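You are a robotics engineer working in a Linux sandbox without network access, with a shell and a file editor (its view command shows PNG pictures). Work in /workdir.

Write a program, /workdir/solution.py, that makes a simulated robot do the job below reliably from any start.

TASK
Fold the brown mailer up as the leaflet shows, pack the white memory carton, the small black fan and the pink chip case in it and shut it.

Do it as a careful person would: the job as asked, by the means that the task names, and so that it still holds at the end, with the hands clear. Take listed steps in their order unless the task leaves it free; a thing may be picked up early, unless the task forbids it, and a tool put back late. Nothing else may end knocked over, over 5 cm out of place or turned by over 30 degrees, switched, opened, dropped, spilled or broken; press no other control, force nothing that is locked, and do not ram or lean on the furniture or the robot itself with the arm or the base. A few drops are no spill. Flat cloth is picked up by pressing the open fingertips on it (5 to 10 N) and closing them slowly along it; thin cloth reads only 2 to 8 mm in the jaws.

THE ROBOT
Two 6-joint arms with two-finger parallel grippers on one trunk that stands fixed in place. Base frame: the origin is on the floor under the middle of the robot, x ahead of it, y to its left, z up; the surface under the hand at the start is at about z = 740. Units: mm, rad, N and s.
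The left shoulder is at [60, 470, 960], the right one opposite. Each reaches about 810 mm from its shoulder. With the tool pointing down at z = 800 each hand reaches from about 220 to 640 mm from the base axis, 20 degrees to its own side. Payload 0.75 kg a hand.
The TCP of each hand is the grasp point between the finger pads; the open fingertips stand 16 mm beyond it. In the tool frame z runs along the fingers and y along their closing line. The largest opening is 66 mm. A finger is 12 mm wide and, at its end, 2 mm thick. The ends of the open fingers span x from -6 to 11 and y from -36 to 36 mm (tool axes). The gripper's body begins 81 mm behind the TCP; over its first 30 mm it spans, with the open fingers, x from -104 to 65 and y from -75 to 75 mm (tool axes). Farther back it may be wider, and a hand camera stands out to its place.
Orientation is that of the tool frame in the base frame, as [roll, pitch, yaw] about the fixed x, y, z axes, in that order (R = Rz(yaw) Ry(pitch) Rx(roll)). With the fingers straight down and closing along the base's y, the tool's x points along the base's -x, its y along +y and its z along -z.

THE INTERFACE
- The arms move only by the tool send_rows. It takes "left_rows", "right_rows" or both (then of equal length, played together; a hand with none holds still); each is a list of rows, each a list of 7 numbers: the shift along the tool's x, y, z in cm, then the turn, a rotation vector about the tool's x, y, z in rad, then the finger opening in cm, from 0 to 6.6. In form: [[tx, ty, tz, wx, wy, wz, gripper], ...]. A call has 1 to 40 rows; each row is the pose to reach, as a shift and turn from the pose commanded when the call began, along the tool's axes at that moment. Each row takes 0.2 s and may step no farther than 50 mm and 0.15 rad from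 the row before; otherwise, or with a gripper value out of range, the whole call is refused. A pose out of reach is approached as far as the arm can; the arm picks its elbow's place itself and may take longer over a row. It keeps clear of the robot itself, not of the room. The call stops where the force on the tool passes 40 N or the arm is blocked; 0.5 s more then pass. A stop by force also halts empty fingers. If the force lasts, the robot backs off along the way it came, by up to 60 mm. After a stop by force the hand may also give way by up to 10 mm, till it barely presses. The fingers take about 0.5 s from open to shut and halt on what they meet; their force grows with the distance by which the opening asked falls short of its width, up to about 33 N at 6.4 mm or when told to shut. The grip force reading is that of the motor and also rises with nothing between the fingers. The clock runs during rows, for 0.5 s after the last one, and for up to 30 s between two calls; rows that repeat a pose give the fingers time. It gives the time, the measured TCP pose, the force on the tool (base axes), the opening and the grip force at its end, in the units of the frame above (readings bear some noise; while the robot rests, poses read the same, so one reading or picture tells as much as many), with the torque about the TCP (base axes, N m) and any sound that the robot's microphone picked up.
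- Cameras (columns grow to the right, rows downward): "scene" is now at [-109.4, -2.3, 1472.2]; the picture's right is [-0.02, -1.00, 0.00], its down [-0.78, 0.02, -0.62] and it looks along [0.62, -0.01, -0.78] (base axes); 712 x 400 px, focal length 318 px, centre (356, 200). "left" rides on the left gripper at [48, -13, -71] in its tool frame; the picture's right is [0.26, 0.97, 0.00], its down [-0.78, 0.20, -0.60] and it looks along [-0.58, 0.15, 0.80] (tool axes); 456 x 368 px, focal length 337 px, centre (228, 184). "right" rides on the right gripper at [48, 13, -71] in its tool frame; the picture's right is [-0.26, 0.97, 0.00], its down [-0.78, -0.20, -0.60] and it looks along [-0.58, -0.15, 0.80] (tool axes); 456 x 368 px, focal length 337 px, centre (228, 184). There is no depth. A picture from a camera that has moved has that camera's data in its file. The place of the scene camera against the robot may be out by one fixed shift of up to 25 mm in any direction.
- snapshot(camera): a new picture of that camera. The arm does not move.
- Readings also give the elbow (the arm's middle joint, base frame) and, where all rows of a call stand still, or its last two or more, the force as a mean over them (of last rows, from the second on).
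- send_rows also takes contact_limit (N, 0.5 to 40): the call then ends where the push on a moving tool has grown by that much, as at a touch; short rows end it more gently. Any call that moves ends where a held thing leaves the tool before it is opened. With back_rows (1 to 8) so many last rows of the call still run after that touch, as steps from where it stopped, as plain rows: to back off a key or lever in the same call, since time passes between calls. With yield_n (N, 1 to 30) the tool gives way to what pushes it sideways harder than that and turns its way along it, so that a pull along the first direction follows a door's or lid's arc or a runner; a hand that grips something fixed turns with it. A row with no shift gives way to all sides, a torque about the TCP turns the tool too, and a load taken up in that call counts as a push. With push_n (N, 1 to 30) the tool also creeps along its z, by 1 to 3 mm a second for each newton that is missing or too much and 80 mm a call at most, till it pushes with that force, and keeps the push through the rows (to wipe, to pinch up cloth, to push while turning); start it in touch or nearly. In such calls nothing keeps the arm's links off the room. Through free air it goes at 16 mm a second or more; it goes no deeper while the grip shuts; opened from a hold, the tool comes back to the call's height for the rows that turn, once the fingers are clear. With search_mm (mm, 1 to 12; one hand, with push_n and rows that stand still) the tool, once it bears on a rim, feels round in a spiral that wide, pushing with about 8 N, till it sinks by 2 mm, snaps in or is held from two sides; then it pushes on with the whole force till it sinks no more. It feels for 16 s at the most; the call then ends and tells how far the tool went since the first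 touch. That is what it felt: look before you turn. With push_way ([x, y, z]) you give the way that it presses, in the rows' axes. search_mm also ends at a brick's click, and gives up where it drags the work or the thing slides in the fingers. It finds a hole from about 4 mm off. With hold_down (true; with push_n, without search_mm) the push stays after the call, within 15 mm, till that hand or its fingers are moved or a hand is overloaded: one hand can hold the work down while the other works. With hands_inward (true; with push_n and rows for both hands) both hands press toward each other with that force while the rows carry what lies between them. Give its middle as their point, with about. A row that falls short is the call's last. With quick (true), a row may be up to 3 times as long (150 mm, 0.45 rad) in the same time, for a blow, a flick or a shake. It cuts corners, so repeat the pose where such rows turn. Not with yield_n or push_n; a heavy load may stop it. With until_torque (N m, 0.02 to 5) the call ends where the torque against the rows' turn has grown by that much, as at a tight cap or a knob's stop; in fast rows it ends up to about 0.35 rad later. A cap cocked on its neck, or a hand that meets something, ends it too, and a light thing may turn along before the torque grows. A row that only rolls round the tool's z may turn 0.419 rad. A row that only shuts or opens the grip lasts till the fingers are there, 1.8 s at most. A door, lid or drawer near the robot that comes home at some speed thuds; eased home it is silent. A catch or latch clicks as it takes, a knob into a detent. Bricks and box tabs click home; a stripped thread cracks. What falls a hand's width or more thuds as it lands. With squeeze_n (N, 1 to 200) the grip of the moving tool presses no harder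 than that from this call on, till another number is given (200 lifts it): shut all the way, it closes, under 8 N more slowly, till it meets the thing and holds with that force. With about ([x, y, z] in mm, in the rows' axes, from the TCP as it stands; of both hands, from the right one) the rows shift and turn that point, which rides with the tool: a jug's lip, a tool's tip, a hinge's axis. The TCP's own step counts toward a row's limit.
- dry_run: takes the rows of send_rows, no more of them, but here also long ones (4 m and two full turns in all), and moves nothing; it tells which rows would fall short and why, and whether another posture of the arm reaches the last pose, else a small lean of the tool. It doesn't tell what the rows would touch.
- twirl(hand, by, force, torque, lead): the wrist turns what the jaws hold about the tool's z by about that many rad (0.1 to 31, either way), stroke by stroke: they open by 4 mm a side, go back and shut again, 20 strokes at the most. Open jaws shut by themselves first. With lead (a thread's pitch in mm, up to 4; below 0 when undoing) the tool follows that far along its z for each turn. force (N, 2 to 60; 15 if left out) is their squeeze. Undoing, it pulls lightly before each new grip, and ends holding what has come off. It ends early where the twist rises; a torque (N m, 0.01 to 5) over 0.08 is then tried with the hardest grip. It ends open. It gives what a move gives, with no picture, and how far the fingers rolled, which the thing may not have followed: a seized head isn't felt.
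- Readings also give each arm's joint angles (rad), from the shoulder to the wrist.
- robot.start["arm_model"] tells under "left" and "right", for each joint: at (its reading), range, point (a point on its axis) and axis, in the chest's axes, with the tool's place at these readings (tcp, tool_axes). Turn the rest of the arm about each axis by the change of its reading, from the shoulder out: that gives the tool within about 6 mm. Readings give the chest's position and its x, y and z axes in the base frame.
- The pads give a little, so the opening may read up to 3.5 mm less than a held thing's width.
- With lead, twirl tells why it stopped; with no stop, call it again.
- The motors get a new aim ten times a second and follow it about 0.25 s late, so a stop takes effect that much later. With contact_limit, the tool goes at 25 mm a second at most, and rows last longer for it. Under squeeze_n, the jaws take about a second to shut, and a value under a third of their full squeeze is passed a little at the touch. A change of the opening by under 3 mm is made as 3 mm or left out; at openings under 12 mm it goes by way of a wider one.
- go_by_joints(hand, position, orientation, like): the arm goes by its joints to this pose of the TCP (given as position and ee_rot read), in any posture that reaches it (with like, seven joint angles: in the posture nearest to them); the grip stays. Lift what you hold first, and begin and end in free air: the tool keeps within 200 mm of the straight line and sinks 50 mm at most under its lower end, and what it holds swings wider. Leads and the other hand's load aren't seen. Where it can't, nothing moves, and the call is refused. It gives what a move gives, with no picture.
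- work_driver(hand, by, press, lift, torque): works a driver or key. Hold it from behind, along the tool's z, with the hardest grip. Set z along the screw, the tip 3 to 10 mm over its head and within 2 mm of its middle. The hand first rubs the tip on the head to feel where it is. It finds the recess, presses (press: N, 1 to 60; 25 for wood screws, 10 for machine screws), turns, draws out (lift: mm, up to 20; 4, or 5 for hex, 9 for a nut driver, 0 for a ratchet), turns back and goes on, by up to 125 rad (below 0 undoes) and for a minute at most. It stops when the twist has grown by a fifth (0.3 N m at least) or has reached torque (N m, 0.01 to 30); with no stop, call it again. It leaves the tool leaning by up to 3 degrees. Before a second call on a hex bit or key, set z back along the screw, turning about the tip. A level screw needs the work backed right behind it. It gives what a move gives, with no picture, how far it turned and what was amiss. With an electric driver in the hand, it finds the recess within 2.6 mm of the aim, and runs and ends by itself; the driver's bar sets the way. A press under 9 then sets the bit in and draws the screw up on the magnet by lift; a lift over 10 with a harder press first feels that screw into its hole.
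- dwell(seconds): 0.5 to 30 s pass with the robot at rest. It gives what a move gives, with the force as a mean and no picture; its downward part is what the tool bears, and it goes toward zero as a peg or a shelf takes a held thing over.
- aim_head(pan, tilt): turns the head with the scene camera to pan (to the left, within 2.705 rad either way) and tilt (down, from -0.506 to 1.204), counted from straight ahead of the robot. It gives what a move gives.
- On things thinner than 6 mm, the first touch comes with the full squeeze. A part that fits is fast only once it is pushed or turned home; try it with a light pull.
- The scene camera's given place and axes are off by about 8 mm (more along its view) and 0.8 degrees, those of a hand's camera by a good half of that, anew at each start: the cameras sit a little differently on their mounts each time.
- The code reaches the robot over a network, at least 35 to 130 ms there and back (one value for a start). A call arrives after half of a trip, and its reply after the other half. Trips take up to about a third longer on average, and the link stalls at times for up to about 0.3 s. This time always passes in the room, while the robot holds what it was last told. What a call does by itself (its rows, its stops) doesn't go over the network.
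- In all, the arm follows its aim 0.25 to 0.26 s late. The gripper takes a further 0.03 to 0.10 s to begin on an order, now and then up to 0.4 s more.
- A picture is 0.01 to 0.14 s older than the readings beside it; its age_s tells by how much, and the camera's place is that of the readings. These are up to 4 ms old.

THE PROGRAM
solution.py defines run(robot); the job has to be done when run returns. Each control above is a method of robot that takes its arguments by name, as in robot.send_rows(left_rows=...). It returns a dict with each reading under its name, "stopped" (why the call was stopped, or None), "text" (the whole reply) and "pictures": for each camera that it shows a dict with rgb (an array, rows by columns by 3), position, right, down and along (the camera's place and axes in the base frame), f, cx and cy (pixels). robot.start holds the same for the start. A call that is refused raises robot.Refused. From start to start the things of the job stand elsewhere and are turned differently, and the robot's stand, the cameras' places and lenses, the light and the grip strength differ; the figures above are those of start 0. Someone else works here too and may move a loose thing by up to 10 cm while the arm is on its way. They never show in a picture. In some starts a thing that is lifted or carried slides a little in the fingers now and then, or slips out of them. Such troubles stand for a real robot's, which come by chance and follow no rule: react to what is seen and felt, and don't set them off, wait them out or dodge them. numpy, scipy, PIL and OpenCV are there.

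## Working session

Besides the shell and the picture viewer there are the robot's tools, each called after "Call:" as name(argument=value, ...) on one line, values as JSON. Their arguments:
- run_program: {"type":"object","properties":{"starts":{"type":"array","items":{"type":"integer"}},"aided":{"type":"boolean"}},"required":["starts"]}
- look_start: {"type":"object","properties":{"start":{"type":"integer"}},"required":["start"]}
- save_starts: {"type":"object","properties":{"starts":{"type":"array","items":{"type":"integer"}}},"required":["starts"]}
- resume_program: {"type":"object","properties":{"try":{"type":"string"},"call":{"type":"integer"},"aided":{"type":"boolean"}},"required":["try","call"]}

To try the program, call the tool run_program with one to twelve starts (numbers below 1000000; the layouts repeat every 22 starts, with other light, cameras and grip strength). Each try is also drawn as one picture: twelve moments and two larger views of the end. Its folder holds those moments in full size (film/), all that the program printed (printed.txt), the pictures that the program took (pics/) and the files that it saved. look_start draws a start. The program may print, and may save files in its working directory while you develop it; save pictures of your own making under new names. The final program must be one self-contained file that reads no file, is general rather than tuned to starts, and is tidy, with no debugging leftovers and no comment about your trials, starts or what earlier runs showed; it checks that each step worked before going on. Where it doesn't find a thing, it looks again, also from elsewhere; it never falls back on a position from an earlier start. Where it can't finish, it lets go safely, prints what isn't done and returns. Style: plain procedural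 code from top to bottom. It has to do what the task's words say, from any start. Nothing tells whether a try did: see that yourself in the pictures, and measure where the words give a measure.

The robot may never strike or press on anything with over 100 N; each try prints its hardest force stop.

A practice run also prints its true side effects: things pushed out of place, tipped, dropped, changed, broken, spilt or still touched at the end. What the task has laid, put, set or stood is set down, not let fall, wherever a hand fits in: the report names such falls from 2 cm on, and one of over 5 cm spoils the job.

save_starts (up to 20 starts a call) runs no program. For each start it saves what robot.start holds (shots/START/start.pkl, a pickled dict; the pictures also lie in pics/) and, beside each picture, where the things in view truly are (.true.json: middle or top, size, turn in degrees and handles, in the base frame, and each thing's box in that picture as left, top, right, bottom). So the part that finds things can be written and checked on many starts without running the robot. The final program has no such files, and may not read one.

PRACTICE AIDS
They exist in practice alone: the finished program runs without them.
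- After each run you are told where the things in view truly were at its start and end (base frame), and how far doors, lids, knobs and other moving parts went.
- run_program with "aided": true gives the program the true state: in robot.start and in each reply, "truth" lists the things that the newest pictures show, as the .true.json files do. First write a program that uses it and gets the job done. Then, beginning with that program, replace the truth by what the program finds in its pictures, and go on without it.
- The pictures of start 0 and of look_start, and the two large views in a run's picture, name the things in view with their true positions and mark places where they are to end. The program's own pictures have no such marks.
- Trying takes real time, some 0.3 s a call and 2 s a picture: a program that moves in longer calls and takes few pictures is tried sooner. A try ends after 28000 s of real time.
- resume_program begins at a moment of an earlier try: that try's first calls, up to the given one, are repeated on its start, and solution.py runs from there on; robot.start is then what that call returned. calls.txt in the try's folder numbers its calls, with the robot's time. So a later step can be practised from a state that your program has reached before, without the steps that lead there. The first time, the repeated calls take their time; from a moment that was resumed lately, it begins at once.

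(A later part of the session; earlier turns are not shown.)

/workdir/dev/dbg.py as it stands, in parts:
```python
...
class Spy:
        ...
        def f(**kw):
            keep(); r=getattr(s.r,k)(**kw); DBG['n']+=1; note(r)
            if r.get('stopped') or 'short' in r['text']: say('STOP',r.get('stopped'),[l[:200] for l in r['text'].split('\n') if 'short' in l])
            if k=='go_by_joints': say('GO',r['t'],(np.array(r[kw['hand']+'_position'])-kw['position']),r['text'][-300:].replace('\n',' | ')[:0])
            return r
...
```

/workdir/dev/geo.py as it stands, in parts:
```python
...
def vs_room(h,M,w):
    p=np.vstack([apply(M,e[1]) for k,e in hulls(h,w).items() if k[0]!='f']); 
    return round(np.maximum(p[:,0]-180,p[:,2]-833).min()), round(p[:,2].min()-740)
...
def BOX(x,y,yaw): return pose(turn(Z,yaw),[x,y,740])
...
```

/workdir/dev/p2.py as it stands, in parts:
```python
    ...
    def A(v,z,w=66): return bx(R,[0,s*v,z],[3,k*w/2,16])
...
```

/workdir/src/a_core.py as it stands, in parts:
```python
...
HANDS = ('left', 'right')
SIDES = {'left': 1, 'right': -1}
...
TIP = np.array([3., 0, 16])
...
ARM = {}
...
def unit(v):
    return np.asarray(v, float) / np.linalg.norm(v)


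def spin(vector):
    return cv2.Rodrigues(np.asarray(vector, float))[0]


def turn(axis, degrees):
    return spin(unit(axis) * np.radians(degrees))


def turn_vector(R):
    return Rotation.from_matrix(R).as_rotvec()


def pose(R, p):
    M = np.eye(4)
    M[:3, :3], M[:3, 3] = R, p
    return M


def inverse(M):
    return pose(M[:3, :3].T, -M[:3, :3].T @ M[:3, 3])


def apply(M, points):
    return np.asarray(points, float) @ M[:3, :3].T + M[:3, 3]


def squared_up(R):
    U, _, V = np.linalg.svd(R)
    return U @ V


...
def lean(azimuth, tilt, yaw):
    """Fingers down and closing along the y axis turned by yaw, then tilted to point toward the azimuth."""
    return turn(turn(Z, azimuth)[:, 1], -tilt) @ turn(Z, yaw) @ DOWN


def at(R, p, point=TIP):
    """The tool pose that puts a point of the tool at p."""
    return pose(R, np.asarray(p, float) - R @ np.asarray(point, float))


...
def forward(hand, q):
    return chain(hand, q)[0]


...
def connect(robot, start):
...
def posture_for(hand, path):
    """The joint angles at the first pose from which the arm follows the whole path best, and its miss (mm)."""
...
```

```bash
cd /workdir && for f in geo vis0 ident2 mont; do echo "#### $f"; cat dev/$f.py; done
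```

```text
#### geo
# offline clearance / reach tool
import sys,pickle,itertools
exec(open('/workdir/src/a_core.py').read()); exec(open('/workdir/src/b_mailer.py').read())
from scipy.spatial import ConvexHull
np.set_printoptions(precision=1,suppress=True,linewidth=200)
connect(None,pickle.load(open('/workdir/shots/6/start.pkl','rb')))
def boxv(x,y,z): return list(itertools.product(x,y,z))
def parts(h,w):
    s=-1 if h=='left' else 1; P={}
    for n,k in (('f+',1),('f-',-1)):
        P[n]=[(x,k*(w/2+y),z) for xs,ys,z in (((-2,8),(0,2.5),16),((-27,24),(3,24),-46)) for x in xs for y in ys]
        P['c'+n]=boxv((-25,20),(k*(w/2+3),k*(w/2+25)),(-46,-81))
    P['body']=boxv((-34,24),(-75,75),(-78,-115)); P['motor']=boxv((-30,25),(-27,27),(-115,-215))
    P['cube']=boxv((20,63),(13*s-12,13*s+12),(-60,-86)); P['hous']=boxv((-104,-30),(-28,28),(-82,-138))
    return {k:np.array(v,float) for k,v in P.items()}
_c={}
def hulls(h,w):
    if (h,w) not in _c:
        r={}
        for k,v in parts(h,w).items():
            H=ConvexHull(v); pts=[]
            for t in H.simplices:
                a,b,c=v[t]; n=int(max(np.linalg.norm(a-b),np.linalg.norm(a-c),np.linalg.norm(b-c))/7)+1
                pts+=[a+(b-a)*i/n+(c-a)*j/n for i in range(n+1) for j in range(n+1-i)]
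            r[k]=(H.equations,np.unique(np.round(pts,0),axis=0),v,H.simplices)
        _c[h,w]=r
    return _c[h,w]
def sd(eq,p): return (p@eq[:,:3].T+eq[:,3]).max(1)
PP={}
for n,(_,_,_,o) in PANELS.items():
    o=np.array(o,np.float32); g=[(u,v) for u in np.arange(o[:,0].min(),o[:,0].max(),4) for v in np.arange(o[:,1].min(),o[:,1].max(),4) if cv2.pointPolygonTest(o,(float(u),float(v)),False)>0]
    for a,b in zip(o,np.roll(o,-1,0)): g+=[a+(b-a)*t for t in np.linspace(0,1,int(np.linalg.norm(b-a)/2)+2)]
    PP[n]=np.c_[np.array(g),np.full(len(g),1.3)]
def vs_box(h,M,w,A,lim=12):
    F=folded(A); I=inverse(M); out=[]
    for n in PP:
        p=apply(I@F[n],PP[n]); d,k=min((sd(e[0],p).min()-1.3,k) for k,e in hulls(h,w).items())
        if d<lim: out.append((round(d),k,n))
    return sorted(out)
def vs_hand(Ml,wl,Mr,wr):
    T=inverse(Ml)@Mr
    return min((round(sd(a[0],apply(T,b[1])).min()),ka,kb) for ka,a in hulls('left',wl).items() for kb,b in hulls('right',wr).items())
def vs_room(h,M,w):
    p=np.vstack([apply(M,e[1]) for k,e in hulls(h,w).items() if k[0]!='f']); 
    return round(np.maximum(p[:,0]-180,p[:,2]-833).min()), round(p[:,2].min()-740)
def ik(h,M,q=None):
    best=None
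    az=np.arctan2(M[1,3]-470*SIDES[h],M[0,3]-60)
    seeds=[q] if q is not None else [ARM[h]['q']+[0,.4,0,a,0,b] for a in (0,) for b in (0,1.2,-1.2)]
    for s in seeds:
        r=solve(h,M,np.array(s,float)); 
        if best is None or r[1]<best[1]-.1: best=r
    q,m=best; lo,hi=ARM[h]['range'].T; mg=np.minimum(q-lo,hi-q)
    return q,'miss%.0f'%m if m>.5 else 'ok q%d:%.2f'%(mg.argmin()+1,mg.min())
def BOX(x,y,yaw): return pose(turn(Z,yaw),[x,y,740])
def report(tag,B,A,lim=12,**H):
    s=tag
    for h,(M,w) in H.items(): s+=' | %s %s room%s %s'%(h[0],ik(h,B@M)[1],vs_room(h,B@M,w),str(vs_box(h,M,w,A,lim)).replace("'",''))
    if len(H)==2: s+=' | hh %s'%(vs_hand(*H['left'],*H['right']),)
    print(s.replace("'",''))
def draw(A,views=((180,50),(180,90),(90,5),(180,5)),size=300,**H):
    F=folded(A); polys=[(apply(F[n],np.c_[np.array(o),np.full(len(o),1.3)]),(90,150,200)) for n,(_,_,_,o) in PANELS.items()]
    for h,(M,w) in H.items():
        for k,e in hulls(h,w).items(): polys+=[(apply(M,e[2][t]),(200,120,120) if h=='left' else (120,200,120)) for t in e[3]]
    ims=[]
    for az,el in views:
        d=-(turn(Z,az)@turn(Y,-el))[:,0]; r=unit(np.cross(d,Z)) if el<89 else turn(Z,az)[:,1]; dn=np.cross(d,r); im=np.full((size,size,3),255,np.uint8); s=size/520
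        for p,c in sorted(polys,key=lambda pc:-(pc[0]@d).mean()):
            n=np.cross(p[1]-p[0],p[2]-p[0]); k=.55+.45*abs(unit(n+1e-9)@unit([.3,.5,.8])); q=(np.c_[(p-[30,0,80])@r,(p-[30,0,80])@dn]*s+size/2).round().astype(np.int32)
            cv2.fillPoly(im,[q],tuple(int(k*x) for x in c))
            if c[0]==90: cv2.polylines(im,[q],True,(0,0,0))
        ims.append(im)
    return np.hstack(ims)
def low_finger(R,w=66): return np.array([3,-np.sign(R[2,1])*w/2,16])
def track(h,Ms):
    """best continuous IK along poses: (worst miss, min limit margin, min |q5|)"""
    best=None
    for b in (0,1.5,-1.5,-3):
        q=ARM[h]['q']+[0,.4,0,0,0,b]; q=solve(h,Ms[0],q)[0]; miss=0; mg=9; s=9; lo,hi=ARM[h]['range'].T
        for M in Ms:
            q,m=solve(h,M,q); miss=max(miss,m); mg=min(mg,np.minimum(q-lo,hi-q).min()); s=min(s,abs(q[4]))
        r=(round(miss),round(mg,2),round(s,2))
        if best is None or (r[0],-r[1])<(best[0],-best[1]): best=r
    return best
#### vis0
from scipy.ndimage import map_coordinates
from scipy.optimize import least_squares
CARD=2.6
HALF=[(-111,0),(-113,6),(-118,9.5),(-122,10.5),(-122,95.5),(-119,96),(-119,123),(-104,149.8),(-66,149.8),(-60.5,150),(-60.5,162.3),(-56.5,162.3),(-56.5,168),(-53.2,229.2),(-42,229.2),(-40,231.5),(-22,231.5),(-20,229.2),(20,229.2),(22,231.5),(40,231.5),(42,229.2),(53.2,229.2),(56.5,168),(56.5,162.3),(60.5,162.3),(60.5,150),(66,149.8),(104,149.8),(119,123),(119,96),(122,95.5),(123,88),(125.3,94),(129.2,104.6),(136,114),(144.8,123),(158,132.8),(172.4,141),(211.3,141),(229.5,88),(237,88),(237,82.5),(273,82.5),(283,79.7),(290.7,72.3),(293.7,61.5),(293.7,0)]
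OUTLINE=np.array(HALF+[(u,-v) for u,v in HALF[-2:0:-1]])
SLOTS=[np.array([(a,c),(b,c),(b,d),(a,d)]) for a,b in ((18.7,43.3),(-43.3,-18.7)) for c,d in ((89.4,93.9),(-93.9,-89.4))]
def rim_points():
    P=[];N=[]
    for poly in [OUTLINE]+SLOTS:
        for a,b in zip(poly,np.roll(poly,-1,0)):
            L=np.linalg.norm(b-a)
            if L<4 or (L<7 and poly is OUTLINE): continue
            n=max(1,int(L/4)); t=(b-a)/L
            for i in range(n): P.append(np.r_[a+(b-a)*(i+1)/(n+1),CARD]); N.append([-t[1],t[0],0])
    return np.array(P),np.array(N)
RIM,RIMN=rim_points()
def proj(C,p,P):
    q=(np.asarray(P,float)-C[:3,3])@C[:3,:3]
    return q[...,:2]/np.maximum(q[...,2:],1)*p['f']+[p['cx']-.5,p['cy']-.5]
def tint(p):
    if 'tint' not in p:
        im=cv2.GaussianBlur(p['rgb'].astype(np.float32),(0,0),.7)
        p['tint']=np.log((im[...,0]+12)/(im[...,2]+12)); p['light']=im.mean(2)
    return p['tint'],p['light']
def rim_match(p,C,rad):
    F,V=tint(p); H,W=F.shape
    uv=proj(C,p,RIM); tt=proj(C,p,RIM+np.cross(RIMN,[0,0,1]))-uv
    n=np.c_[-tt[:,1],tt[:,0]]; n/=np.linalg.norm(n,axis=1)[:,None]+1e-9
    n*=np.sign(((proj(C,p,RIM+RIMN)-uv)*n).sum(1))[:,None]
    s=np.arange(-rad,rad+.01,.5 if rad>6 else .25); X=uv[:,None]+s[None,:,None]*n[:,None]
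    f=lambda I,o: map_coordinates(I,[X[...,1]+o*n[:,None,1],X[...,0]+o*n[:,None,0]],order=1,mode='nearest')
    lim=.45*np.percentile(V[::4,::4],70)
    G=(f(F,-1)-f(F,1))*(f(V,2.5)>lim)*(f(V,-2.5)>lim)*(X[...,0]>2)*(X[...,0]<W-3)*(X[...,1]>2)*(X[...,1]<H-3)
    k=G.argmax(1); ok=(G.max(1)>.12)&(k>0)&(k<len(s)-1)
    return RIM[ok],(uv+s[k,None]*n)[ok],n[ok]
def upd(C,x): return C@T(rodr(x[:3]),x[3:6])
def rim_fit(p,C0):
    x=np.zeros(6)
    for rad in (45,30,20,10,5,3,2.5):
        P,uv,n=rim_match(p,upd(C0,x),rad)
        w=np.array([30,30,30,.1,.1,.1])*(rad/2 if rad>6 else .2)
        o=least_squares(lambda x:np.r_[((proj(upd(C0,x),p,P)-uv)*n).sum(1),x*w],x,loss='cauchy',f_scale=rad/5,x_scale=[.004]*3+[1]*3,max_nfev=12); x=o.x
    return upd(C0,x),(P,uv,n),np.median(np.abs(o.fun[:-6])),np.linalg.inv(o.jac.T@o.jac)
#### ident2
exec(open('/workdir/dev/lib0.py').read());exec(open('/workdir/dev/vis0.py').read())
out=pickle.load(open('/workdir/tmp/ident.pkl','rb'))
def grav(K,q):
    M,P,X=K.fk(q,True)
    ms=[(1,.8,P[1]*.35+P[2]*.65),(2,.75,(P[2]+P[4])/2),(4,.12,P[4]*.7+P[5]*.3),(4,.25,P[5]),(5,.6,tf(M,[-10,0,-95]))]
    return np.array([sum(np.dot(np.cross((c-P[i])/1000,[0,0,-9.81*m]),X[i]) for k,m,c in ms if k>=i) for i in range(6)])
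for (s,h),(rows,B) in out.items():
    st=pickle.load(open(f'/workdir/shots/{s}/start.pkl','rb')); K=Kin(st,h)
    rows=[r for r in rows if r['e']<.31 and len(r['m'][0])>75]
    for r in rows:
        r['qq']=K.ik(r['M'],r['q'])[0]; r['tau']=grav(K,r['qq']); r['sg']=np.sign(r['qq']-K.ik(r['cmd'],r['q'])[0])
    print(s,h,len(rows))
    for name in ('off',):
        def model(x,r):
            dq=x[:6]/57.3
            if name!='off': dq=dq+x[15:21]/57.3*r['tau']
            if name in('off+k+b','all'): dq=dq+x[21:27]/57.3*np.tanh(r['tau']/.03)
            if name=='all': dq=dq+x[27:33]/57.3*r['sg']
            return T(rot([0,0,1],x[12]),[x[13],x[14],0])@K.fk(r['qq']+dq)@CAM[h]@T(rodr(x[6:9]/57.3),x[9:12])
        def res(x):
            o=[]
            for r in rows:
                P,uv,n=r['m']; o.append(((proj(inv(B)@model(x,r),r['p'],P[::3])-uv[::3])*n[::3]).sum(1))
            return np.concatenate(o+[x*np.r_[[.3]*6,[1]*3,[.3]*3,3,3,3,[.5]*18]])
        o=least_squares(res,np.zeros(33),loss='soft_l1',f_scale=1.,max_nfev=20); x=o.x
        tip=np.array([(model(x,r)@inv(CAM[h]))[:3,3]-(r['C']@inv(CAM[h]))[:3,3] for r in rows])
        print(name,'px',np.median(np.abs(o.fun)).round(2),'tip sd',tip.std(0),'off',x[:6],'cam',x[6:12],'k',x[15:21],'b',x[21:27],'fr',x[27:33])
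        if name=='off' and (s,h)==(3,'right'):
            for r,t in zip(rows,tip): print(t,r['qq'],r['tau'],r['sg'],len(r['m'][0]),(r['M']-r['cmd'])[:3,3])
#### mont
import cv2,numpy as np,sys,glob
# usage: mont.py run cam scale cols [names...]
run=sorted(glob.glob(f'/workdir/runs/{sys.argv[1]}*'))[0]; cam=sys.argv[2]; sc=float(sys.argv[3]); cols=int(sys.argv[4])
fs=sorted(glob.glob(f'{run}/pics/*_{cam}.png'))[1:]
if len(sys.argv)>5: fs=eval('fs['+sys.argv[5]+']') if ':' in sys.argv[5] else [fs[int(i)] for i in sys.argv[5].split(',')]
ims=[]
for f in fs:
    im=cv2.imread(f)
    if 'scene' in f:
        x0,y0,x1,y1=map(int,(sys.argv[6] if len(sys.argv)>6 else '150,80,450,320').split(',')); im=im[y0:y1,x0:x1]
    else: im=im[::-1,::-1]
    im=(255*(im/255.)**0.7).astype(np.uint8)
    im=cv2.resize(im,None,fx=sc,fy=sc,interpolation=cv2.INTER_CUBIC if sc>1 else cv2.INTER_AREA)
    cv2.putText(im,f.split('/')[-1][:-4],(4,14),0,0.5,(0,255,255),1); ims.append(im)
H=max(i.shape[0] for i in ims);W=max(i.shape[1] for i in ims)
ims=[np.pad(i,((0,H-i.shape[0]),(0,W-i.shape[1]),(0,0))) for i in ims]
while len(ims)%cols: ims.append(np.zeros_like(ims[0]))
cv2.imwrite('/workdir/tmp/a.png',np.vstack([np.hstack(ims[i:i+cols]) for i in range(0,len(ims),cols)]))
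```

```bash
cd /workdir && cat > o <<'E'
#!/bin/bash
for d in $(ls -d /workdir/runs/${1}* | tail -${N:-1}); do echo $d; cut -c1-${W:-260} $d/out.txt; done
E
python3 - <<'E'
import pickle,numpy as np,json,glob
for s in range(20):
    st=pickle.load(open(f'shots/{s}/start.pkl','rb'))
    print(s,st['left_position'],st['right_position'],st['head pan, tilt'],round(st['pictures']['scene']['f']),round(st['pictures']['left']['f']),round(st['pictures']['right']['f']),st['chest position'])
print({k:v for k,v in st['pictures']['left'].items() if k!='rgb'}); print({k:v for k,v in st['pictures']['scene'].items() if k!='rgb'}); print(st.keys())
E
ls runs/064_start6 runs/064_start6/pics; tail -5 runs/064_start6/calls.txt | cut -c1-200
```

```text
0 [360.1, 212.8, 1036.4] [280.2, -74.1, 1036.9] [-0.023, 0.901] 318 337 337 [0.1, 0.1, 960.0]
1 [313.1, 166.5, 1042.5] [311.4, -168.3, 1049.4] [0.063, 0.991] 297 337 337 [0.0, 0.1, 960.0]
2 [343.7, 86.4, 1031.0] [314.8, -162.7, 1043.0] [0.119, 0.757] 248 337 337 [-0.0, -0.1, 960.0]
3 [380.0, 173.7, 979.5] [331.3, -124.5, 1003.2] [0.269, 0.766] 291 337 337 [0.1, 0.0, 960.1]
4 [340.9, 97.7, 1037.9] [366.0, -202.5, 1049.8] [-0.154, 1.093] 331 337 337 [0.1, 0.1, 960.0]
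5 [310.3, 171.3, 1070.6] [389.5, -150.6, 971.2] [0.01, 0.941] 248 337 337 [-0.1, 0.0, 959.9]
6 [285.8, 48.3, 1053.5] [397.5, -367.9, 1071.5] [0.257, 1.073] 281 337 337 [-0.2, -0.0, 960.0]
7 [365.0, 205.6, 1040.2] [274.1, -93.1, 1075.8] [0.079, 0.902] 289 337 337 [-0.0, -0.1, 959.9]
8 [320.3, 151.8, 1015.6] [328.5, -132.1, 1032.8] [0.246, 0.899] 324 337 337 [0.0, -0.0, 959.9]
9 [347.6, 233.4, 1077.8] [335.0, -114.9, 1017.3] [-0.234, 1.068] 246 337 337 [-0.1, -0.0, 959.9]
10 [284.0, 58.7, 1055.3] [390.0, -278.1, 1073.6] [-0.147, 1.061] 281 337 337 [0.1, 0.0, 960.0]
11 [322.1, 148.5, 1033.7] [470.0, -294.7, 977.0] [-0.094, 0.894] 259 337 337 [-0.1, 0.1, 960.1]
12 [349.4, 55.7, 970.8] [380.8, -335.7, 1035.4] [0.037, 0.885] 325 337 337 [-0.0, 0.0, 960.2]
13 [311.9, 168.0, 1052.4] [331.1, -126.7, 1054.3] [0.052, 1.079] 251 337 337 [-0.1, -0.1, 960.0]
14 [339.9, 99.3, 998.4] [326.5, -137.4, 999.7] [-0.218, 0.99] 329 337 337 [-0.0, -0.1, 960.0]
15 [285.2, 54.2, 1057.9] [432.1, -343.0, 1059.8] [-0.143, 0.913] 291 337 337 [-0.0, -0.1, 960.2]
16 [366.3, 203.1, 1000.7] [277.1, -86.7, 1071.7] [-0.052, 0.942] 264 337 337 [-0.0, -0.1, 960.0]
17 [340.7, 95.9, 1004.9] [385.3, -232.6, 1026.8] [-0.346, 0.96] 290 337 337 [-0.1, -0.1, 960.0]
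18 [326.0, 137.6, 1010.5] [276.5, -85.6, 1052.3] [0.349, 1.052] 276 337 337 [-0.1, 0.0, 960.0]
19 [353.3, 22.1, 976.2] [397.7, -343.3, 1061.9] [0.129, 0.941] 320 337 337 [-0.0, 0.2, 960.1]
{'position': array([ 305.8,    8.8, 1048.5]), 'right': array([-0.2536,  0.9673,  0.0098]), 'down': array([0.7796, 0.1985, 0.5941]), 'along': array([ 0.5726,  0.1583, -0.8043]), 'f': 336.7, 'cx': 228.0, 'cy': 184.0, 'age_s': 0.03}
{'position': array([-113.7,   12.2, 1468.3]), 'right': array([ 0.1294, -0.9916,  0.    ]), 'down': array([-0.8011, -0.1045, -0.5894]), 'along': array([ 0.5844,  0.0763, -0.8078]), 'f': 320.4, 'cx': 356.0, 'cy': 200.0, 'age_s': 0.042}
dict_keys(['stopped', 'text', 't', 'left_position', 'left_ee_rot', 'left_force', 'left_moment', 'left_gripper_width', 'left_grasp_force', 'left_joint angles', 'left_elbow', 'right_position', 'right_ee_rot', 'right_force', 'right_moment', 'right_gripper_width', 'right_grasp_force', 'right_joint angles', 'right_elbow', 'chest position', 'chest axes', 'head pan, tilt', 'pictures', 'arm_model'])
runs/064_start6:
calls.txt
film
film.png
out.txt
pics
printed.txt
solution.py
states.pkl

runs/064_start6/pics:
322_scene.json
322_scene.png
335_scene.json
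335_scene.png
343_scene.json
343_scene.png
345_scene.json
345_scene.png
346_left.json
346_left.png
283 562.6 s send_rows
284 562.6 s snapshot
285 573.2 s dwell
286 573.2 s snapshot
287 573.3 s snapshot
```

```bash
cd /workdir && cat > dev/looks.py <<'E'
exec(open('/workdir/dev/geo.py').read())
st=pickle.load(open('/workdir/shots/6/start.pkl','rb'))
def given(p): return pose(squared_up(np.array([p['right'],p['down'],p['along']]).T),p['position'])
MOUNT={h:inverse(ARM[h]['read'])@given(st['pictures'][h]) for h in HANDS}
S=[(340,214,-22),(334,189,28),(407,193,0),(324,231,-6),(341,49,13),(295,278,3),(273,107,-18),(248,62,-12)]
def view(h,c,t,roll):
    z=unit(np.array(t)-c); x=unit(np.cross(z,turn(Z,roll)[:,0])); 
    return pose(np.c_[x,np.cross(z,x),z],c)@inverse(MOUNT[h])
def nud(x): return pose(spin(x[:3]),x[3:])
def dpose(f,n):
    M=f(np.zeros(n)); J=[]
    for i in range(n):
        e=np.zeros(n); e[i]=1e-5; N=f(e); J.append(np.r_[turn_vector(N[:3,:3]@M[:3,:3].T),N[:3,3]-M[:3,3]]/1e-5)
    return np.array(J).T
def Jcam(h,q,B): return dpose(lambda x: inverse(B@pose(spin(Z*x[12]),[x[13],x[14],0]))@forward(h,q+x[:6])@MOUNT[h]@nud(x[6:12]),15)
def Jtip(h,q,B): return dpose(lambda x: inverse(B@pose(spin(Z*x[12]),[x[13],x[14],0]))@forward(h,q+x[:6])@pose(np.eye(3),TIP),15)
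prior=np.diag(1/np.r_[np.radians([1.5,1,1,3,2,3]),[.009]*3,[4]*3,.1,20,20]**2)
for h in HANDS:
    s=SIDES[h]
    work=[(R,p) for R,p in ([(lean(199,4,109),(221,112,0)),(lean(0,32,-90),(-110,55,35)),(lean(0,0,180),(0,95,30)),(lean(-85,28,-115),(-60,130,30)),(lean(-90,45,-150),(60,130,30)),(lean(-80,70,-80),(60,120,130)),(lean(0,20,-90),(30,35,170))] if s>0 else
        [(lean(55,30,55),(-28,-30,0)),(lean(85,28,150),(-60,-130,30)),(lean(75,42,150),(60,-130,30)),(lean(0,0,180),(0,-95,30)),(lean(80,70,80),(60,-120,130)),(lean(0,0,0),(0,-300,20)),(lean(0,0,90),(0,-350,20)),(lean(0,0,180),(0,-40,10))])]
    W=[Jtip(h,posture_for(h,[BOX(360,110,0)@at(R,p)])[0],BOX(360,110,0)) for R,p in work]
    cand=[]
    pos=[(x,y,z) for x in (260,360,460) for y in ((60,200,340,460) if s>0 else (-260,-140,-20,80)) for z in (970,1070)]
    for c in pos:
        for roll in range(0,360,45):
            I=[];Q=[]
            for b in S:
                B=BOX(*b); M=view(h,np.array(c,float),B[:3,3]+B[:3,0]*40,roll); q,miss=posture_for(h,[M])
                if miss>2 or M[2,3]<890 or vs_room(h,M,66)[0]<60 or vs_room(h,M,66)[1]<130 or abs(q[4])<.3 or abs(q[5])>2.9: break
                C=inverse(B)@M@MOUNT[h]; d=np.linalg.norm(C[:3,3]-[40,0,0]); el=C[2,3]/d
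                if el<.45: break
                # camera pose noise: rotation about blank + translation
                r=.002*(d/300)**2/el; A=np.block([[np.eye(3),np.zeros((3,3))],[np.cross(np.eye(3),C[:3,3]).T,np.eye(3)]])
                cov=A@np.diag([r,r,r/2,.3*d/300,.3*d/300,.4*d/300])**2@A.T+np.diag([.002]*3+[.5]*3)**2
                J=Jcam(h,q,B); I.append(J.T@np.linalg.inv(cov)@J); Q.append(q)
            else: cand.append((c,roll,np.array(I),Q[0]))
    print(h,len(cand)); T=np.array([prior]*len(S))
    def cost(T): 
        C=np.linalg.inv(T); return np.sqrt(np.mean([[np.trace((w@c@w.T)[3:,3:]) for w in W] for c in C]))
    ch=[]
    for k in range(7):
        i=min(range(len(cand)),key=lambda i:cost(T+cand[i][2])); T=T+cand[i][2]; ch.append(i); print(k,cand[i][:2],cand[i][3],round(cost(T),2))
    pickle.dump((cand,W,prior),open(f'/workdir/tmp/looks_{h}.pkl','wb'))
E
time python3 dev/looks.py
```

```text
left 79
0 ((460, 200, 1070), 0) [ 0.7  0.2  1.6 -0.3  1.  -2.6] 10.56
1 ((260, 340, 1070), 225) [ 0.1 -0.2  2.3  0.8  1.4  0.1] 4.99
2 ((260, 60, 1070), 45) [ 1.4  0.7  1.2 -0.9  2.  -1.3] 3.91
3 ((360, 60, 1070), 225) [0.8 0.6 0.9 0.3 1.8 1.4] 3.77
4 ((460, 460, 970), 0) [-0.2  0.1  2.2  1.3  0.9  2. ] 3.68
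5 ((460, 340, 970), 135) [ 0.3  0.8  1.1  0.3  2.  -0.9] 3.64
6 ((260, 200, 1070), 0) [ 1.3 -0.1  2.3 -1.2  1.1 -1.4] 3.6
right 58
0 ((460, -20, 1070), 0) [ 0.9  0.5  1.2 -0.   0.7 -2.3] 10.86
1 ((360, -140, 970), 180) [ 0.6  0.7  1.4  1.1  1.4 -0.4] 6.1
2 ((260, 80, 1070), 0) [ 1.4  0.7  1.  -1.   1.2 -1.5] 4.97
3 ((260, 80, 1070), 135) [1.  0.6 1.1 0.6 0.9 1.2] 4.69
4 ((460, -140, 1070), 45) [ 0.6  0.2  1.9 -1.5 -0.5 -1.4] 4.62
5 ((260, 80, 1070), 0) [ 1.4  0.7  1.  -1.   1.2 -1.5] 4.58
6 ((260, 80, 1070), 135) [1.  0.6 1.1 0.6 0.9 1.2] 4.54
real	0m42.273s
user	0m41.987s
sys	0m0.087s
```

```bash
cd /workdir && cat > tmp/t.py <<'E'
exec(open('/workdir/dev/geo.py').read())
def given(p): return pose(squared_up(np.array([p['right'],p['down'],p['along']]).T),p['position'])
ims=[]
for s in range(12):
    st=pickle.load(open(f'/workdir/shots/{s}/start.pkl','rb')); connect(None,st)
    for h in HANDS:
        M=inverse(ARM[h]['read'])@given(st['pictures'][h])
        if s<4: print(s,h,M[:3,3],np.degrees(turn_vector(M[:3,:3])))
        p=st['pictures'][h]; im=cv2.resize((255*(p['rgb']/255.)**.6).astype(np.uint8)[...,::-1],None,fx=3,fy=3,interpolation=cv2.INTER_CUBIC)
        if h=='left':
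            cr=[]
            for k in (-1,1):
                P=np.array([[x,k*y,z] for x,y,z in ((-2,33,16),(8,33,16),(8,35.5,16),(-2,35.5,16))],float); q=apply(inverse(M),P); uv=(q[:,:2]/q[:,2:]*p['f']+[p['cx'],p['cy']])*3
                for a in uv: cv2.circle(im,tuple(a.round().astype(int).tolist()),2,(0,0,255),-1)
                c=uv.mean(0).astype(int); 
                pad=np.pad(im,((200,200),(200,200),(0,0))); cr.append(pad[c[1]+200-110:c[1]+200+130,c[0]+200-120:c[0]+200+120])
                if s==0: print(uv/3)
            ims.append(np.hstack(cr))
cv2.imwrite('/workdir/tmp/a.png',np.vstack([np.hstack(ims[i:i+3]) for i in range(0,12,3)]))
E
python3 tmp/t.py
```

```text
0 left [ 48.  -12.6 -72.8] [-31.1 -24.   72.4]
[[115.2 120.3]
 [117.5  87.6]
 [108.1  85.3]
 [106.3 118.2]]
[[326.4 169.3]
 [340.5 142.7]
 [348.1 144.5]
 [333.6 171. ]]
0 right [ 47.9  12.3 -70.7] [-25.6 -33.4 100.7]
1 left [ 47.7 -12.8 -72.5] [-31.2 -23.9  72.4]
1 right [ 47.8  13.  -70.5] [-25.8 -33.3 100.7]
2 left [ 48.  -12.7 -72.4] [-31.1 -24.   72.4]
2 right [ 48.6  12.3 -70.9] [-25.6 -33.5 100.8]
3 left [ 47.9 -12.5 -72.3] [-31.3 -23.9  72.4]
3 right [ 48.6  13.2 -70.7] [-25.8 -33.5 100.8]
```

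View /workdir/tmp/a.png

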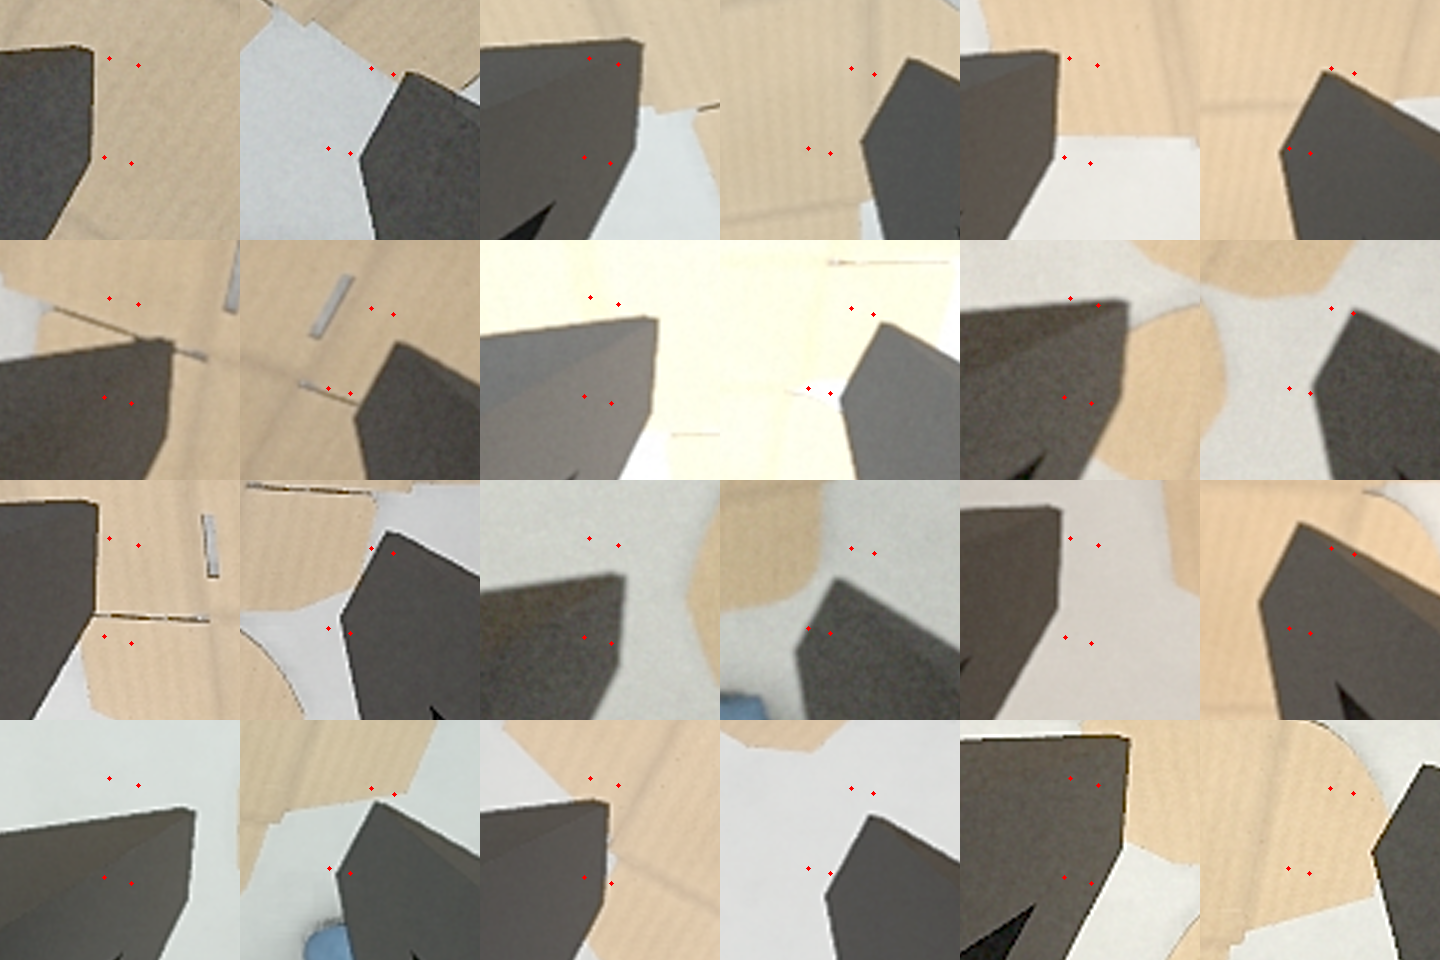

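```bash
cd /workdir && cat > tmp/t.py <<'E'
exec(open('/workdir/dev/geo.py').read())
def given(p): return pose(squared_up(np.array([p['right'],p['down'],p['along']]).T),p['position'])
def proj(C,p,P):
    q=apply(inverse(C),P); return q[:,:2]/q[:,2:]*p['f']+[p['cx']-.5,p['cy']-.5]
def nud(x): return pose(spin(x[:3]),x[3:6])
def segs(g,near):
    # per finger three segments, ordered; returns points & tangents
    P=[];T=[]
    for k in (-1,1):
        a,b,c,d=g[:4] if k==near else g[4:8]
        ch=np.array([[a-c*16,k*33,0],[a,k*33,16],[b,k*33,16],[b+d*10,k*33,6]])[::k]
        for A,B in zip(ch,ch[1:]):
            for t in np.linspace(.25,.85,5) if A[2]!=B[2] else np.linspace(.2,.7,5):
                t=t if A[2]>=B[2] else 1-t
                P.append(A+(B-A)*t); T.append(unit(B-A))
    return np.array(P),np.array(T)
def match(p,C,P,T,rad):
    V=cv2.GaussianBlur(p['rgb'].astype(np.float32).mean(2),(0,0),.7)
    uv=proj(C,p,P); t=proj(C,p,P+T*.1)-uv; n=np.c_[-t[:,1],t[:,0]]; n/=np.linalg.norm(n,axis=1)[:,None]
    s=np.arange(-rad,rad+.01,.25); X_=uv[:,None]+s[None,:,None]*n[:,None]
    f=lambda o: map_coordinates(V,[X_[...,1]+o*n[:,None,1],X_[...,0]+o*n[:,None,0]],order=1,mode='nearest')
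    G=SG*(f(1)-f(-1)); k=G.argmax(1); return uv+s[k,None]*n,n,G.max(1)
D=[]
for s in range(20):
    st=pickle.load(open(f'/workdir/shots/{s}/start.pkl','rb')); connect(None,st)
    for h in HANDS: D.append([h,st['pictures'][h],inverse(ARM[h]['read'])@given(st['pictures'][h]),np.zeros(6)])
g=np.array([-2,8,.4,.5,-2,8,.4,.5]); W=np.r_[[1/.007]*3,[1/4]*3]*.5
for SG in (1,-1):
    h,p,M,x=D[0]; print(SG,match(p,M,*segs(g,-1),30)[2].mean())
import sys; SG=int(sys.argv[1])
for it in range(4):
    ms=[]
    for d in D:
        h,p,M,x=d; P,T=segs(g,-SIDES[h])
        for rad in ((40,30,20,10,5,3) if it<2 else (3,)):
            uv,n,G=match(p,M@nud(x),P,T,rad); w=G>15
            o=least_squares(lambda x:np.r_[((proj(M@nud(x),p,P)-uv)*n).sum(1)*w,x*W*max(1,rad/5)],x,loss='cauchy',f_scale=rad/4,x_scale=[.01]*3+[3]*3); x=o.x
        d[3]=x; ms.append((uv,n,w))
    def res(z):
        return np.concatenate([np.r_[((proj(d[2]@nud(z[8+6*i:14+6*i]),d[1],segs(z[:8],-SIDES[d[0]])[0])-m[0])*m[1]).sum(1)*m[2],z[8+6*i:14+6*i]*W] for i,(d,m) in enumerate(zip(D,ms))])
    S=np.zeros((36*40,8+240)); S[:,:8]=1
    for i in range(40): S[36*i:36*i+36,8+6*i:14+6*i]=1
    z0=np.r_[g,np.concatenate([d[3] for d in D])]
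    o=least_squares(res,z0,loss='cauchy',f_scale=.7,jac_sparsity=S,x_scale=np.r_[[1,1,.1,.1]*2,([.01]*3+[3]*3)*40],max_nfev=15); g=o.x[:8]
    for i,d in enumerate(D): d[3]=o.x[8+6*i:14+6*i]
    np.set_printoptions(precision=2); print(g,np.median(np.abs(o.fun)),np.abs(o.fun.reshape(40,36)[:,:30]).mean(1))
for h in HANDS:
    E=np.array([(d[2]@nud(d[3]))[:3,3]-d[2][:3,3] for d in D if d[0]==h]); print(h,E.mean(0),E.std(0),E[[0,3,6]])
E
time python3 tmp/t.py 1
```

```text
1 7.069208
-1 88.81432
[-1.99  7.99  0.4   0.5  -2.02  8.03  0.4   0.5 ] 0.0 [0.45 0.59 0.12 0.06 0.15 0.44 0.18 0.02 0.   0.   0.19 0.05 0.2  0.29 0.24 0.3  0.22 0.45 0.38 0.77 0.47 0.   0.36 0.23 0.27 0.22 0.2  0.21 0.07 0.98 0.15 0.07 0.   0.15 0.   0.   0.57 0.24 0.13
 0.27]
[-1.99  8.    0.4   0.5  -2.02  8.04  0.41  0.5 ] 0.0 [0.14 0.84 0.45 0.41 0.14 0.27 0.2  0.26 0.   0.   0.06 0.14 0.2  0.31 0.23 0.27 0.13 0.49 0.39 0.5  0.47 0.   0.18 0.46 0.48 0.26 0.39 0.5  0.36 0.8  0.14 0.64 0.   0.29 0.12 0.   0.45 0.21 0.45
 0.41]
[-1.98  7.99  0.4   0.5  -2.01  8.04  0.41  0.49] 0.0 [0.24 0.64 0.34 0.36 0.12 0.42 0.07 0.11 0.13 0.   0.11 0.   0.18 0.31 0.1  0.29 0.33 0.51 0.41 0.49 0.45 0.   0.17 0.47 0.48 0.18 0.38 0.52 0.26 0.93 0.17 0.9  0.   0.08 0.14 0.   0.59 0.16 0.1
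 0.36]
[-1.98  7.98  0.4   0.5  -2.01  8.06  0.41  0.49] 0.0 [0.17 0.73 0.39 0.45 0.11 0.3  0.03 0.07 0.   0.   0.11 0.06 0.18 0.27 0.19 0.29 0.36 0.51 0.38 0.55 0.32 0.   0.25 0.46 0.48 0.25 0.35 0.55 0.24 0.65 0.21 0.79 0.   0.24 0.13 0.09 0.4  0.11 0.
 0.36]
left [-2.42 -1.03  1.47] [13.83  6.94 13.27] [[ 10.45   8.6   -0.84]
 [  5.7    2.4    3.52]
 [  7.74  -1.38 -26.9 ]]
right [-0.55 -3.17 -1.8 ] [13.6   7.56 19.48] [[-1.   -5.09  7.57]
 [ 5.69 -8.63 -6.89]
 [-8.28 -5.49 -4.16]]
real	0m14.608s
user	0m14.514s
sys	0m0.143s
```

```bash
cd /workdir && time python3 tmp/t.py -1; sed -i 's/\[.009\]\*3,\[4\]\*3/[.009]*3,[1]*3/' dev/looks.py; python3 dev/looks.py
```

```text
1 7.069208
-1 88.81432
[-0.15  8.    0.34  0.43 -0.71  7.84  0.36  0.44] 0.23719525856068763 [0.33 0.61 0.36 0.34 0.33 0.34 0.37 0.32 0.39 0.36 0.31 0.4  0.41 0.32 0.4  0.34 0.39 1.49 0.4  0.28 0.38 0.37 0.46 0.36 1.55 0.38 0.39 0.46 0.43 0.55 0.31 0.33 0.35 0.41 0.44 0.44 0.4  0.37 0.38
 0.33]
[-0.21  7.98  0.31  0.42 -0.75  8.01  0.32  0.37] 0.2486200199192547 [0.48 0.52 0.44 0.47 0.43 0.47 0.46 0.44 0.4  0.48 0.42 0.45 0.51 0.43 0.36 0.43 0.4  0.9  0.4  0.42 0.47 0.36 0.53 0.42 0.47 0.5  0.48 0.55 0.55 0.42 0.35 0.37 0.4  0.48 0.41 0.44 0.46 0.4  0.37
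 0.43]
[-0.29  8.02  0.29  0.42 -1.01  8.22  0.29  0.34] 0.21462647258658846 [0.44 0.5  0.38 0.38 0.34 0.44 0.38 0.41 0.32 0.4  0.32 0.41 0.41 0.33 0.26 0.35 0.36 0.55 0.35 0.38 0.4  0.32 0.33 0.35 0.36 0.39 0.41 0.46 0.44 0.36 0.31 0.32 0.28 0.35 0.42 0.35 0.4  0.34 0.34
 0.39]
[-0.46  8.07  0.28  0.42 -1.19  8.29  0.28  0.34] 0.21127773821683518 [0.34 0.53 0.33 0.32 0.3  0.36 0.35 0.34 0.27 0.34 0.28 0.36 0.33 0.3  0.27 0.32 0.34 0.57 0.3  0.35 0.38 0.3  0.35 0.28 0.35 0.37 0.36 0.46 0.44 0.36 0.29 0.3  0.29 0.29 0.36 0.32 0.35 0.28 0.25
 0.35]
left [-0.28 -0.2   0.87] [3.35 2.49 4.59] [[-4.25  1.41  9.03]
 [ 1.58 -3.26  0.29]
 [-4.43  2.42  5.16]]
right [ 1.28 -1.08 -1.73] [4.8  2.84 5.35] [[10.27 -0.56 -3.19]
 [-4.68  0.05  2.11]
 [ 2.87 -3.1  -3.62]]
left 79
0 ((460, 200, 1070), 0) [ 0.7  0.2  1.6 -0.3  1.  -2.6] 8.26
1 ((260, 340, 1070), 270) [-0.  -0.4  2.5  1.2  1.2  0.4] 4.28
2 ((260, 200, 1070), 90) [ 1.1  0.3  1.6 -0.5  1.7 -0.5] 3.83
3 ((460, 340, 970), 135) [ 0.3  0.8  1.1  0.3  2.  -0.9] 3.71
4 ((260, 60, 1070), 315) [ 1.3  0.1  1.9 -0.8  1.  -2.6] 3.65
5 ((460, 460, 970), 0) [-0.2  0.1  2.2  1.3  0.9  2. ] 3.62
6 ((360, 60, 1070), 225) [0.8 0.6 0.9 0.3 1.8 1.4] 3.59
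right 58
0 ((360, -20, 1070), 0) [ 1.2  0.4  1.5 -0.8  0.6 -1.5] 8.77
1 ((360, -140, 970), 180) [ 0.6  0.7  1.4  1.1  1.4 -0.4] 4.99
2 ((460, -260, 1070), 45) [0.3 0.1 2.1 1.8 0.8 1.6] 4.72
3 ((260, 80, 1070), 0) [ 1.4  0.7  1.  -1.   1.2 -1.5] 4.62
4 ((260, 80, 1070), 135) [1.  0.6 1.1 0.6 0.9 1.2] 4.56
5 ((260, -140, 970), 270) [ 1.2  0.2  1.9 -0.5  0.6 -0.4] 4.53
6 ((460, -140, 1070), 45) [ 0.6  0.2  1.9 -1.5 -0.5 -1.4] 4.51
real	0m13.479s
user	0m13.532s
sys	0m0.081s
```

```bash
cd /workdir && sed -i 's/inverse(B@pose(spin(Z\*x\[12\]),\[x\[13\],x\[14\],0\]))/inverse(pose(spin(Z*x[12]),[x[13],x[14],0])@B)/; s/,.1,20,20\]/,.1,50,50]/' dev/looks.py; python3 dev/looks.py; sed -i 's/for it in range(4)/for it in range(14)/; s/max_nfev=15/max_nfev=30,tr_options=dict(atol=1e-10,btol=1e-10)/; s/,np.abs(o.fun.reshape(40,36)\[:,:30\]).mean(1)//' tmp/t.py; python3 tmp/t.py -1 | tail -9
```

```text
left 79
0 ((460, 200, 1070), 0) [ 0.7  0.2  1.6 -0.3  1.  -2.6] 6.0
1 ((260, 340, 1070), 270) [-0.  -0.4  2.5  1.2  1.2  0.4] 2.42
2 ((260, 200, 1070), 90) [ 1.1  0.3  1.6 -0.5  1.7 -0.5] 1.57
3 ((460, 340, 970), 135) [ 0.3  0.8  1.1  0.3  2.  -0.9] 1.27
4 ((260, 60, 1070), 315) [ 1.3  0.1  1.9 -0.8  1.  -2.6] 1.1
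5 ((460, 200, 1070), 225) [0.4 0.7 1.  0.7 1.9 1. ] 0.99
6 ((460, 460, 970), 0) [-0.2  0.1  2.2  1.3  0.9  2. ] 0.91
right 58
0 ((460, -20, 1070), 0) [ 0.9  0.5  1.2 -0.   0.7 -2.3] 6.67
1 ((360, -140, 970), 180) [ 0.6  0.7  1.4  1.1  1.4 -0.4] 2.72
2 ((260, 80, 1070), 0) [ 1.4  0.7  1.  -1.   1.2 -1.5] 1.75
3 ((260, 80, 1070), 135) [1.  0.6 1.1 0.6 0.9 1.2] 1.49
4 ((460, -140, 1070), 45) [ 0.6  0.2  1.9 -1.5 -0.5 -1.4] 1.33
5 ((260, -140, 970), 270) [ 1.2  0.2  1.9 -0.5  0.6 -0.4] 1.22
6 ((260, 80, 1070), 0) [ 1.4  0.7  1.  -1.   1.2 -1.5] 1.15
[-1.67  8.56  0.09  0.41 -1.6   8.62  0.21  0.32] 0.20513931116640857
[-1.67  8.57  0.09  0.41 -1.63  8.62  0.21  0.32] 0.1922210964670441
[-1.66  8.56  0.09  0.41 -1.6   8.6   0.21  0.33] 0.19112585884591599
left [ 0.17 -0.22  0.94] [3.31 2.27 4.61] [[-3.8   1.17  9.08]
 [ 2.21 -3.11  0.41]
 [-3.87  1.97  5.31]]
right [ 1.97 -0.9  -1.64] [5.09 2.41 5.55] [[11.49 -0.45 -2.53]
 [-4.31  0.07  2.28]
 [ 3.28 -2.76 -3.51]]
```

```bash
cd /workdir && cat > tmp/t.py <<'E'
exec(open('/workdir/dev/geo.py').read())
for s in range(20):
    st=pickle.load(open(f'/workdir/shots/{s}/start.pkl','rb')); o=''
    for c in ('scene','left','right'):
        im=cv2.GaussianBlur(st['pictures'][c]['rgb'].astype(np.float32),(0,0),.7)
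        if c=='scene': im=im[100:330,150:560]
        t=np.log((im[...,0]+12)/(im[...,2]+12)); L=im.mean(2); b=L>.7*np.percentile(L,80)
        g=b&(abs(t)<.13); t0=np.median(t[g]); k=b&(t>t0+.1)
        o+=' | %s %.2f %s %s dark %d'%(np.median(im[g],0).astype(int),t0,np.median(im[k],0).astype(int) if k.sum()>500 else '-','%.2f'%np.median(t[k]) if k.sum()>500 else '',np.percentile(L,10))
    print(s,o)
E
python3 tmp/t.py
```

```text
0  | [182 185 187] -0.03 [186 160 126] 0.37 dark 54 | [160 165 164] -0.03 [159 138 105] 0.38 dark 28 | [164 169 171] -0.04 [161 139 110] 0.36 dark 25
1  | [168 161 152] 0.09 [179 144 104] 0.50 dark 41 | [195 203 202] -0.04 [187 165 127] 0.36 dark 35 | [191 188 179] 0.05 [194 160 120] 0.43 dark 31
2  | [188 193 191] -0.03 [206 181 143] 0.36 dark 30 | [213 209 199] 0.06 [210 174 128] 0.46 dark 33 | [196 197 193] 0.02 [194 162 125] 0.41 dark 24
3  | [150 152 153] -0.02 [149 128 105] 0.37 dark 20 | [162 160 155] 0.03 [164 137 100] 0.45 dark 24 | [162 154 142] 0.11 [181 145 104] 0.51 dark 24
4  | [191 195 195] -0.03 [211 181 142] 0.38 dark 63 | [254 254 246] 0.00 [254 254 217] 0.15 dark 62 | [209 206 201] 0.02 [217 180 141] 0.38 dark 35
5  | [172 166 154] 0.10 [198 159 116] 0.51 dark 40 | [196 191 178] 0.09 [194 159 114] 0.50 dark 29 | [203 192 180] 0.12 [235 163 174] 0.32 dark 35
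6  | [189 182 178] 0.06 [194 157 118] 0.46 dark 45 | [175 176 174] 0.00 [182 153 117] 0.41 dark 30 | [171 169 165] 0.01 [158 140 132] 0.23 dark 25
7  | [154 161 143] 0.08 [170 140  99] 0.50 dark 41 | [167 169 158] 0.05 [167 143 101] 0.46 dark 25 | [168 167 155] 0.05 [168 142 103] 0.45 dark 23
8  | [191 190 178] 0.07 [196 164 118] 0.47 dark 28 | [187 178 164] 0.12 [208 166 117] 0.53 dark 30 | [185 178 167] 0.10 [189 152 110] 0.50 dark 24
9  | [126 141 126] 0.03 [187 162 122] 0.41 dark 60 | [181 190 182] -0.01 [179 159 120] 0.38 dark 24 | [211 217 204] 0.02 [194 178 156] 0.21 dark 35
10  | [196 204 209] -0.06 [198 173 138] 0.34 dark 62 | [202 203 200] 0.01 [193 163 127] 0.40 dark 33 | [203 214 217] -0.04 [205 181 151] 0.18 dark 32
11  | [208 201 186] 0.10 [214 175 126] 0.50 dark 50 | [214 214 200] 0.07 [211 177 128] 0.47 dark 37 | [138 164 141] -0.02 [220 195 192] 0.12 dark 33
12  | [183 188 177] 0.03 [186 162 118] 0.44 dark 54 | [185 191 180] 0.02 [167 146 108] 0.42 dark 28 | [189 189 178] 0.05 [248 178 193] 0.23 dark 28
13  | [217 214 205] 0.04 [243 208 156] 0.42 dark 68 | [250 243 233] 0.06 [251 210 160] 0.42 dark 44 | [221 225 221] -0.01 [225 196 152] 0.34 dark 39
14  | [129 148 116] 0.11 [190 155 106] 0.54 dark 37 | [197 195 177] 0.10 [192 159 110] 0.51 dark 30 | [159 187 178] -0.12 [222 220 188] 0.15 dark 24
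15  | [178 184 175] 0.01 [200 172 127] 0.43 dark 56 | [167 168 161] 0.02 [169 144 106] 0.43 dark 24 | [131 148 129] 0.04 [159 140 132] 0.16 dark 24
16  | [185 198 181] 0.02 [217 180 139] 0.42 dark 57 | [213 214 210] 0.01 [209 177 136] 0.40 dark 40 | [201 200 193] 0.03 [203 172 134] 0.41 dark 33
17  | [143 166 144] 0.05 [196 164 120] 0.46 dark 62 | [216 216 208] 0.04 [209 176 131] 0.43 dark 32 | [172 172 165] 0.03 [152 131 122] 0.25 dark 23
18  | [197 204 202] -0.03 [211 184 144] 0.37 dark 53 | [210 216 214] -0.04 [206 181 142] 0.35 dark 38 | [173 178 176] -0.03 [177 153 120] 0.36 dark 26
19  | [176 172 162] 0.11 [205 165 115] 0.55 dark 45 | [217 225 211] 0.03 [211 184 134] 0.42 dark 34 | [181 184 168] 0.04 [200 147 158] 0.23 dark 27
```

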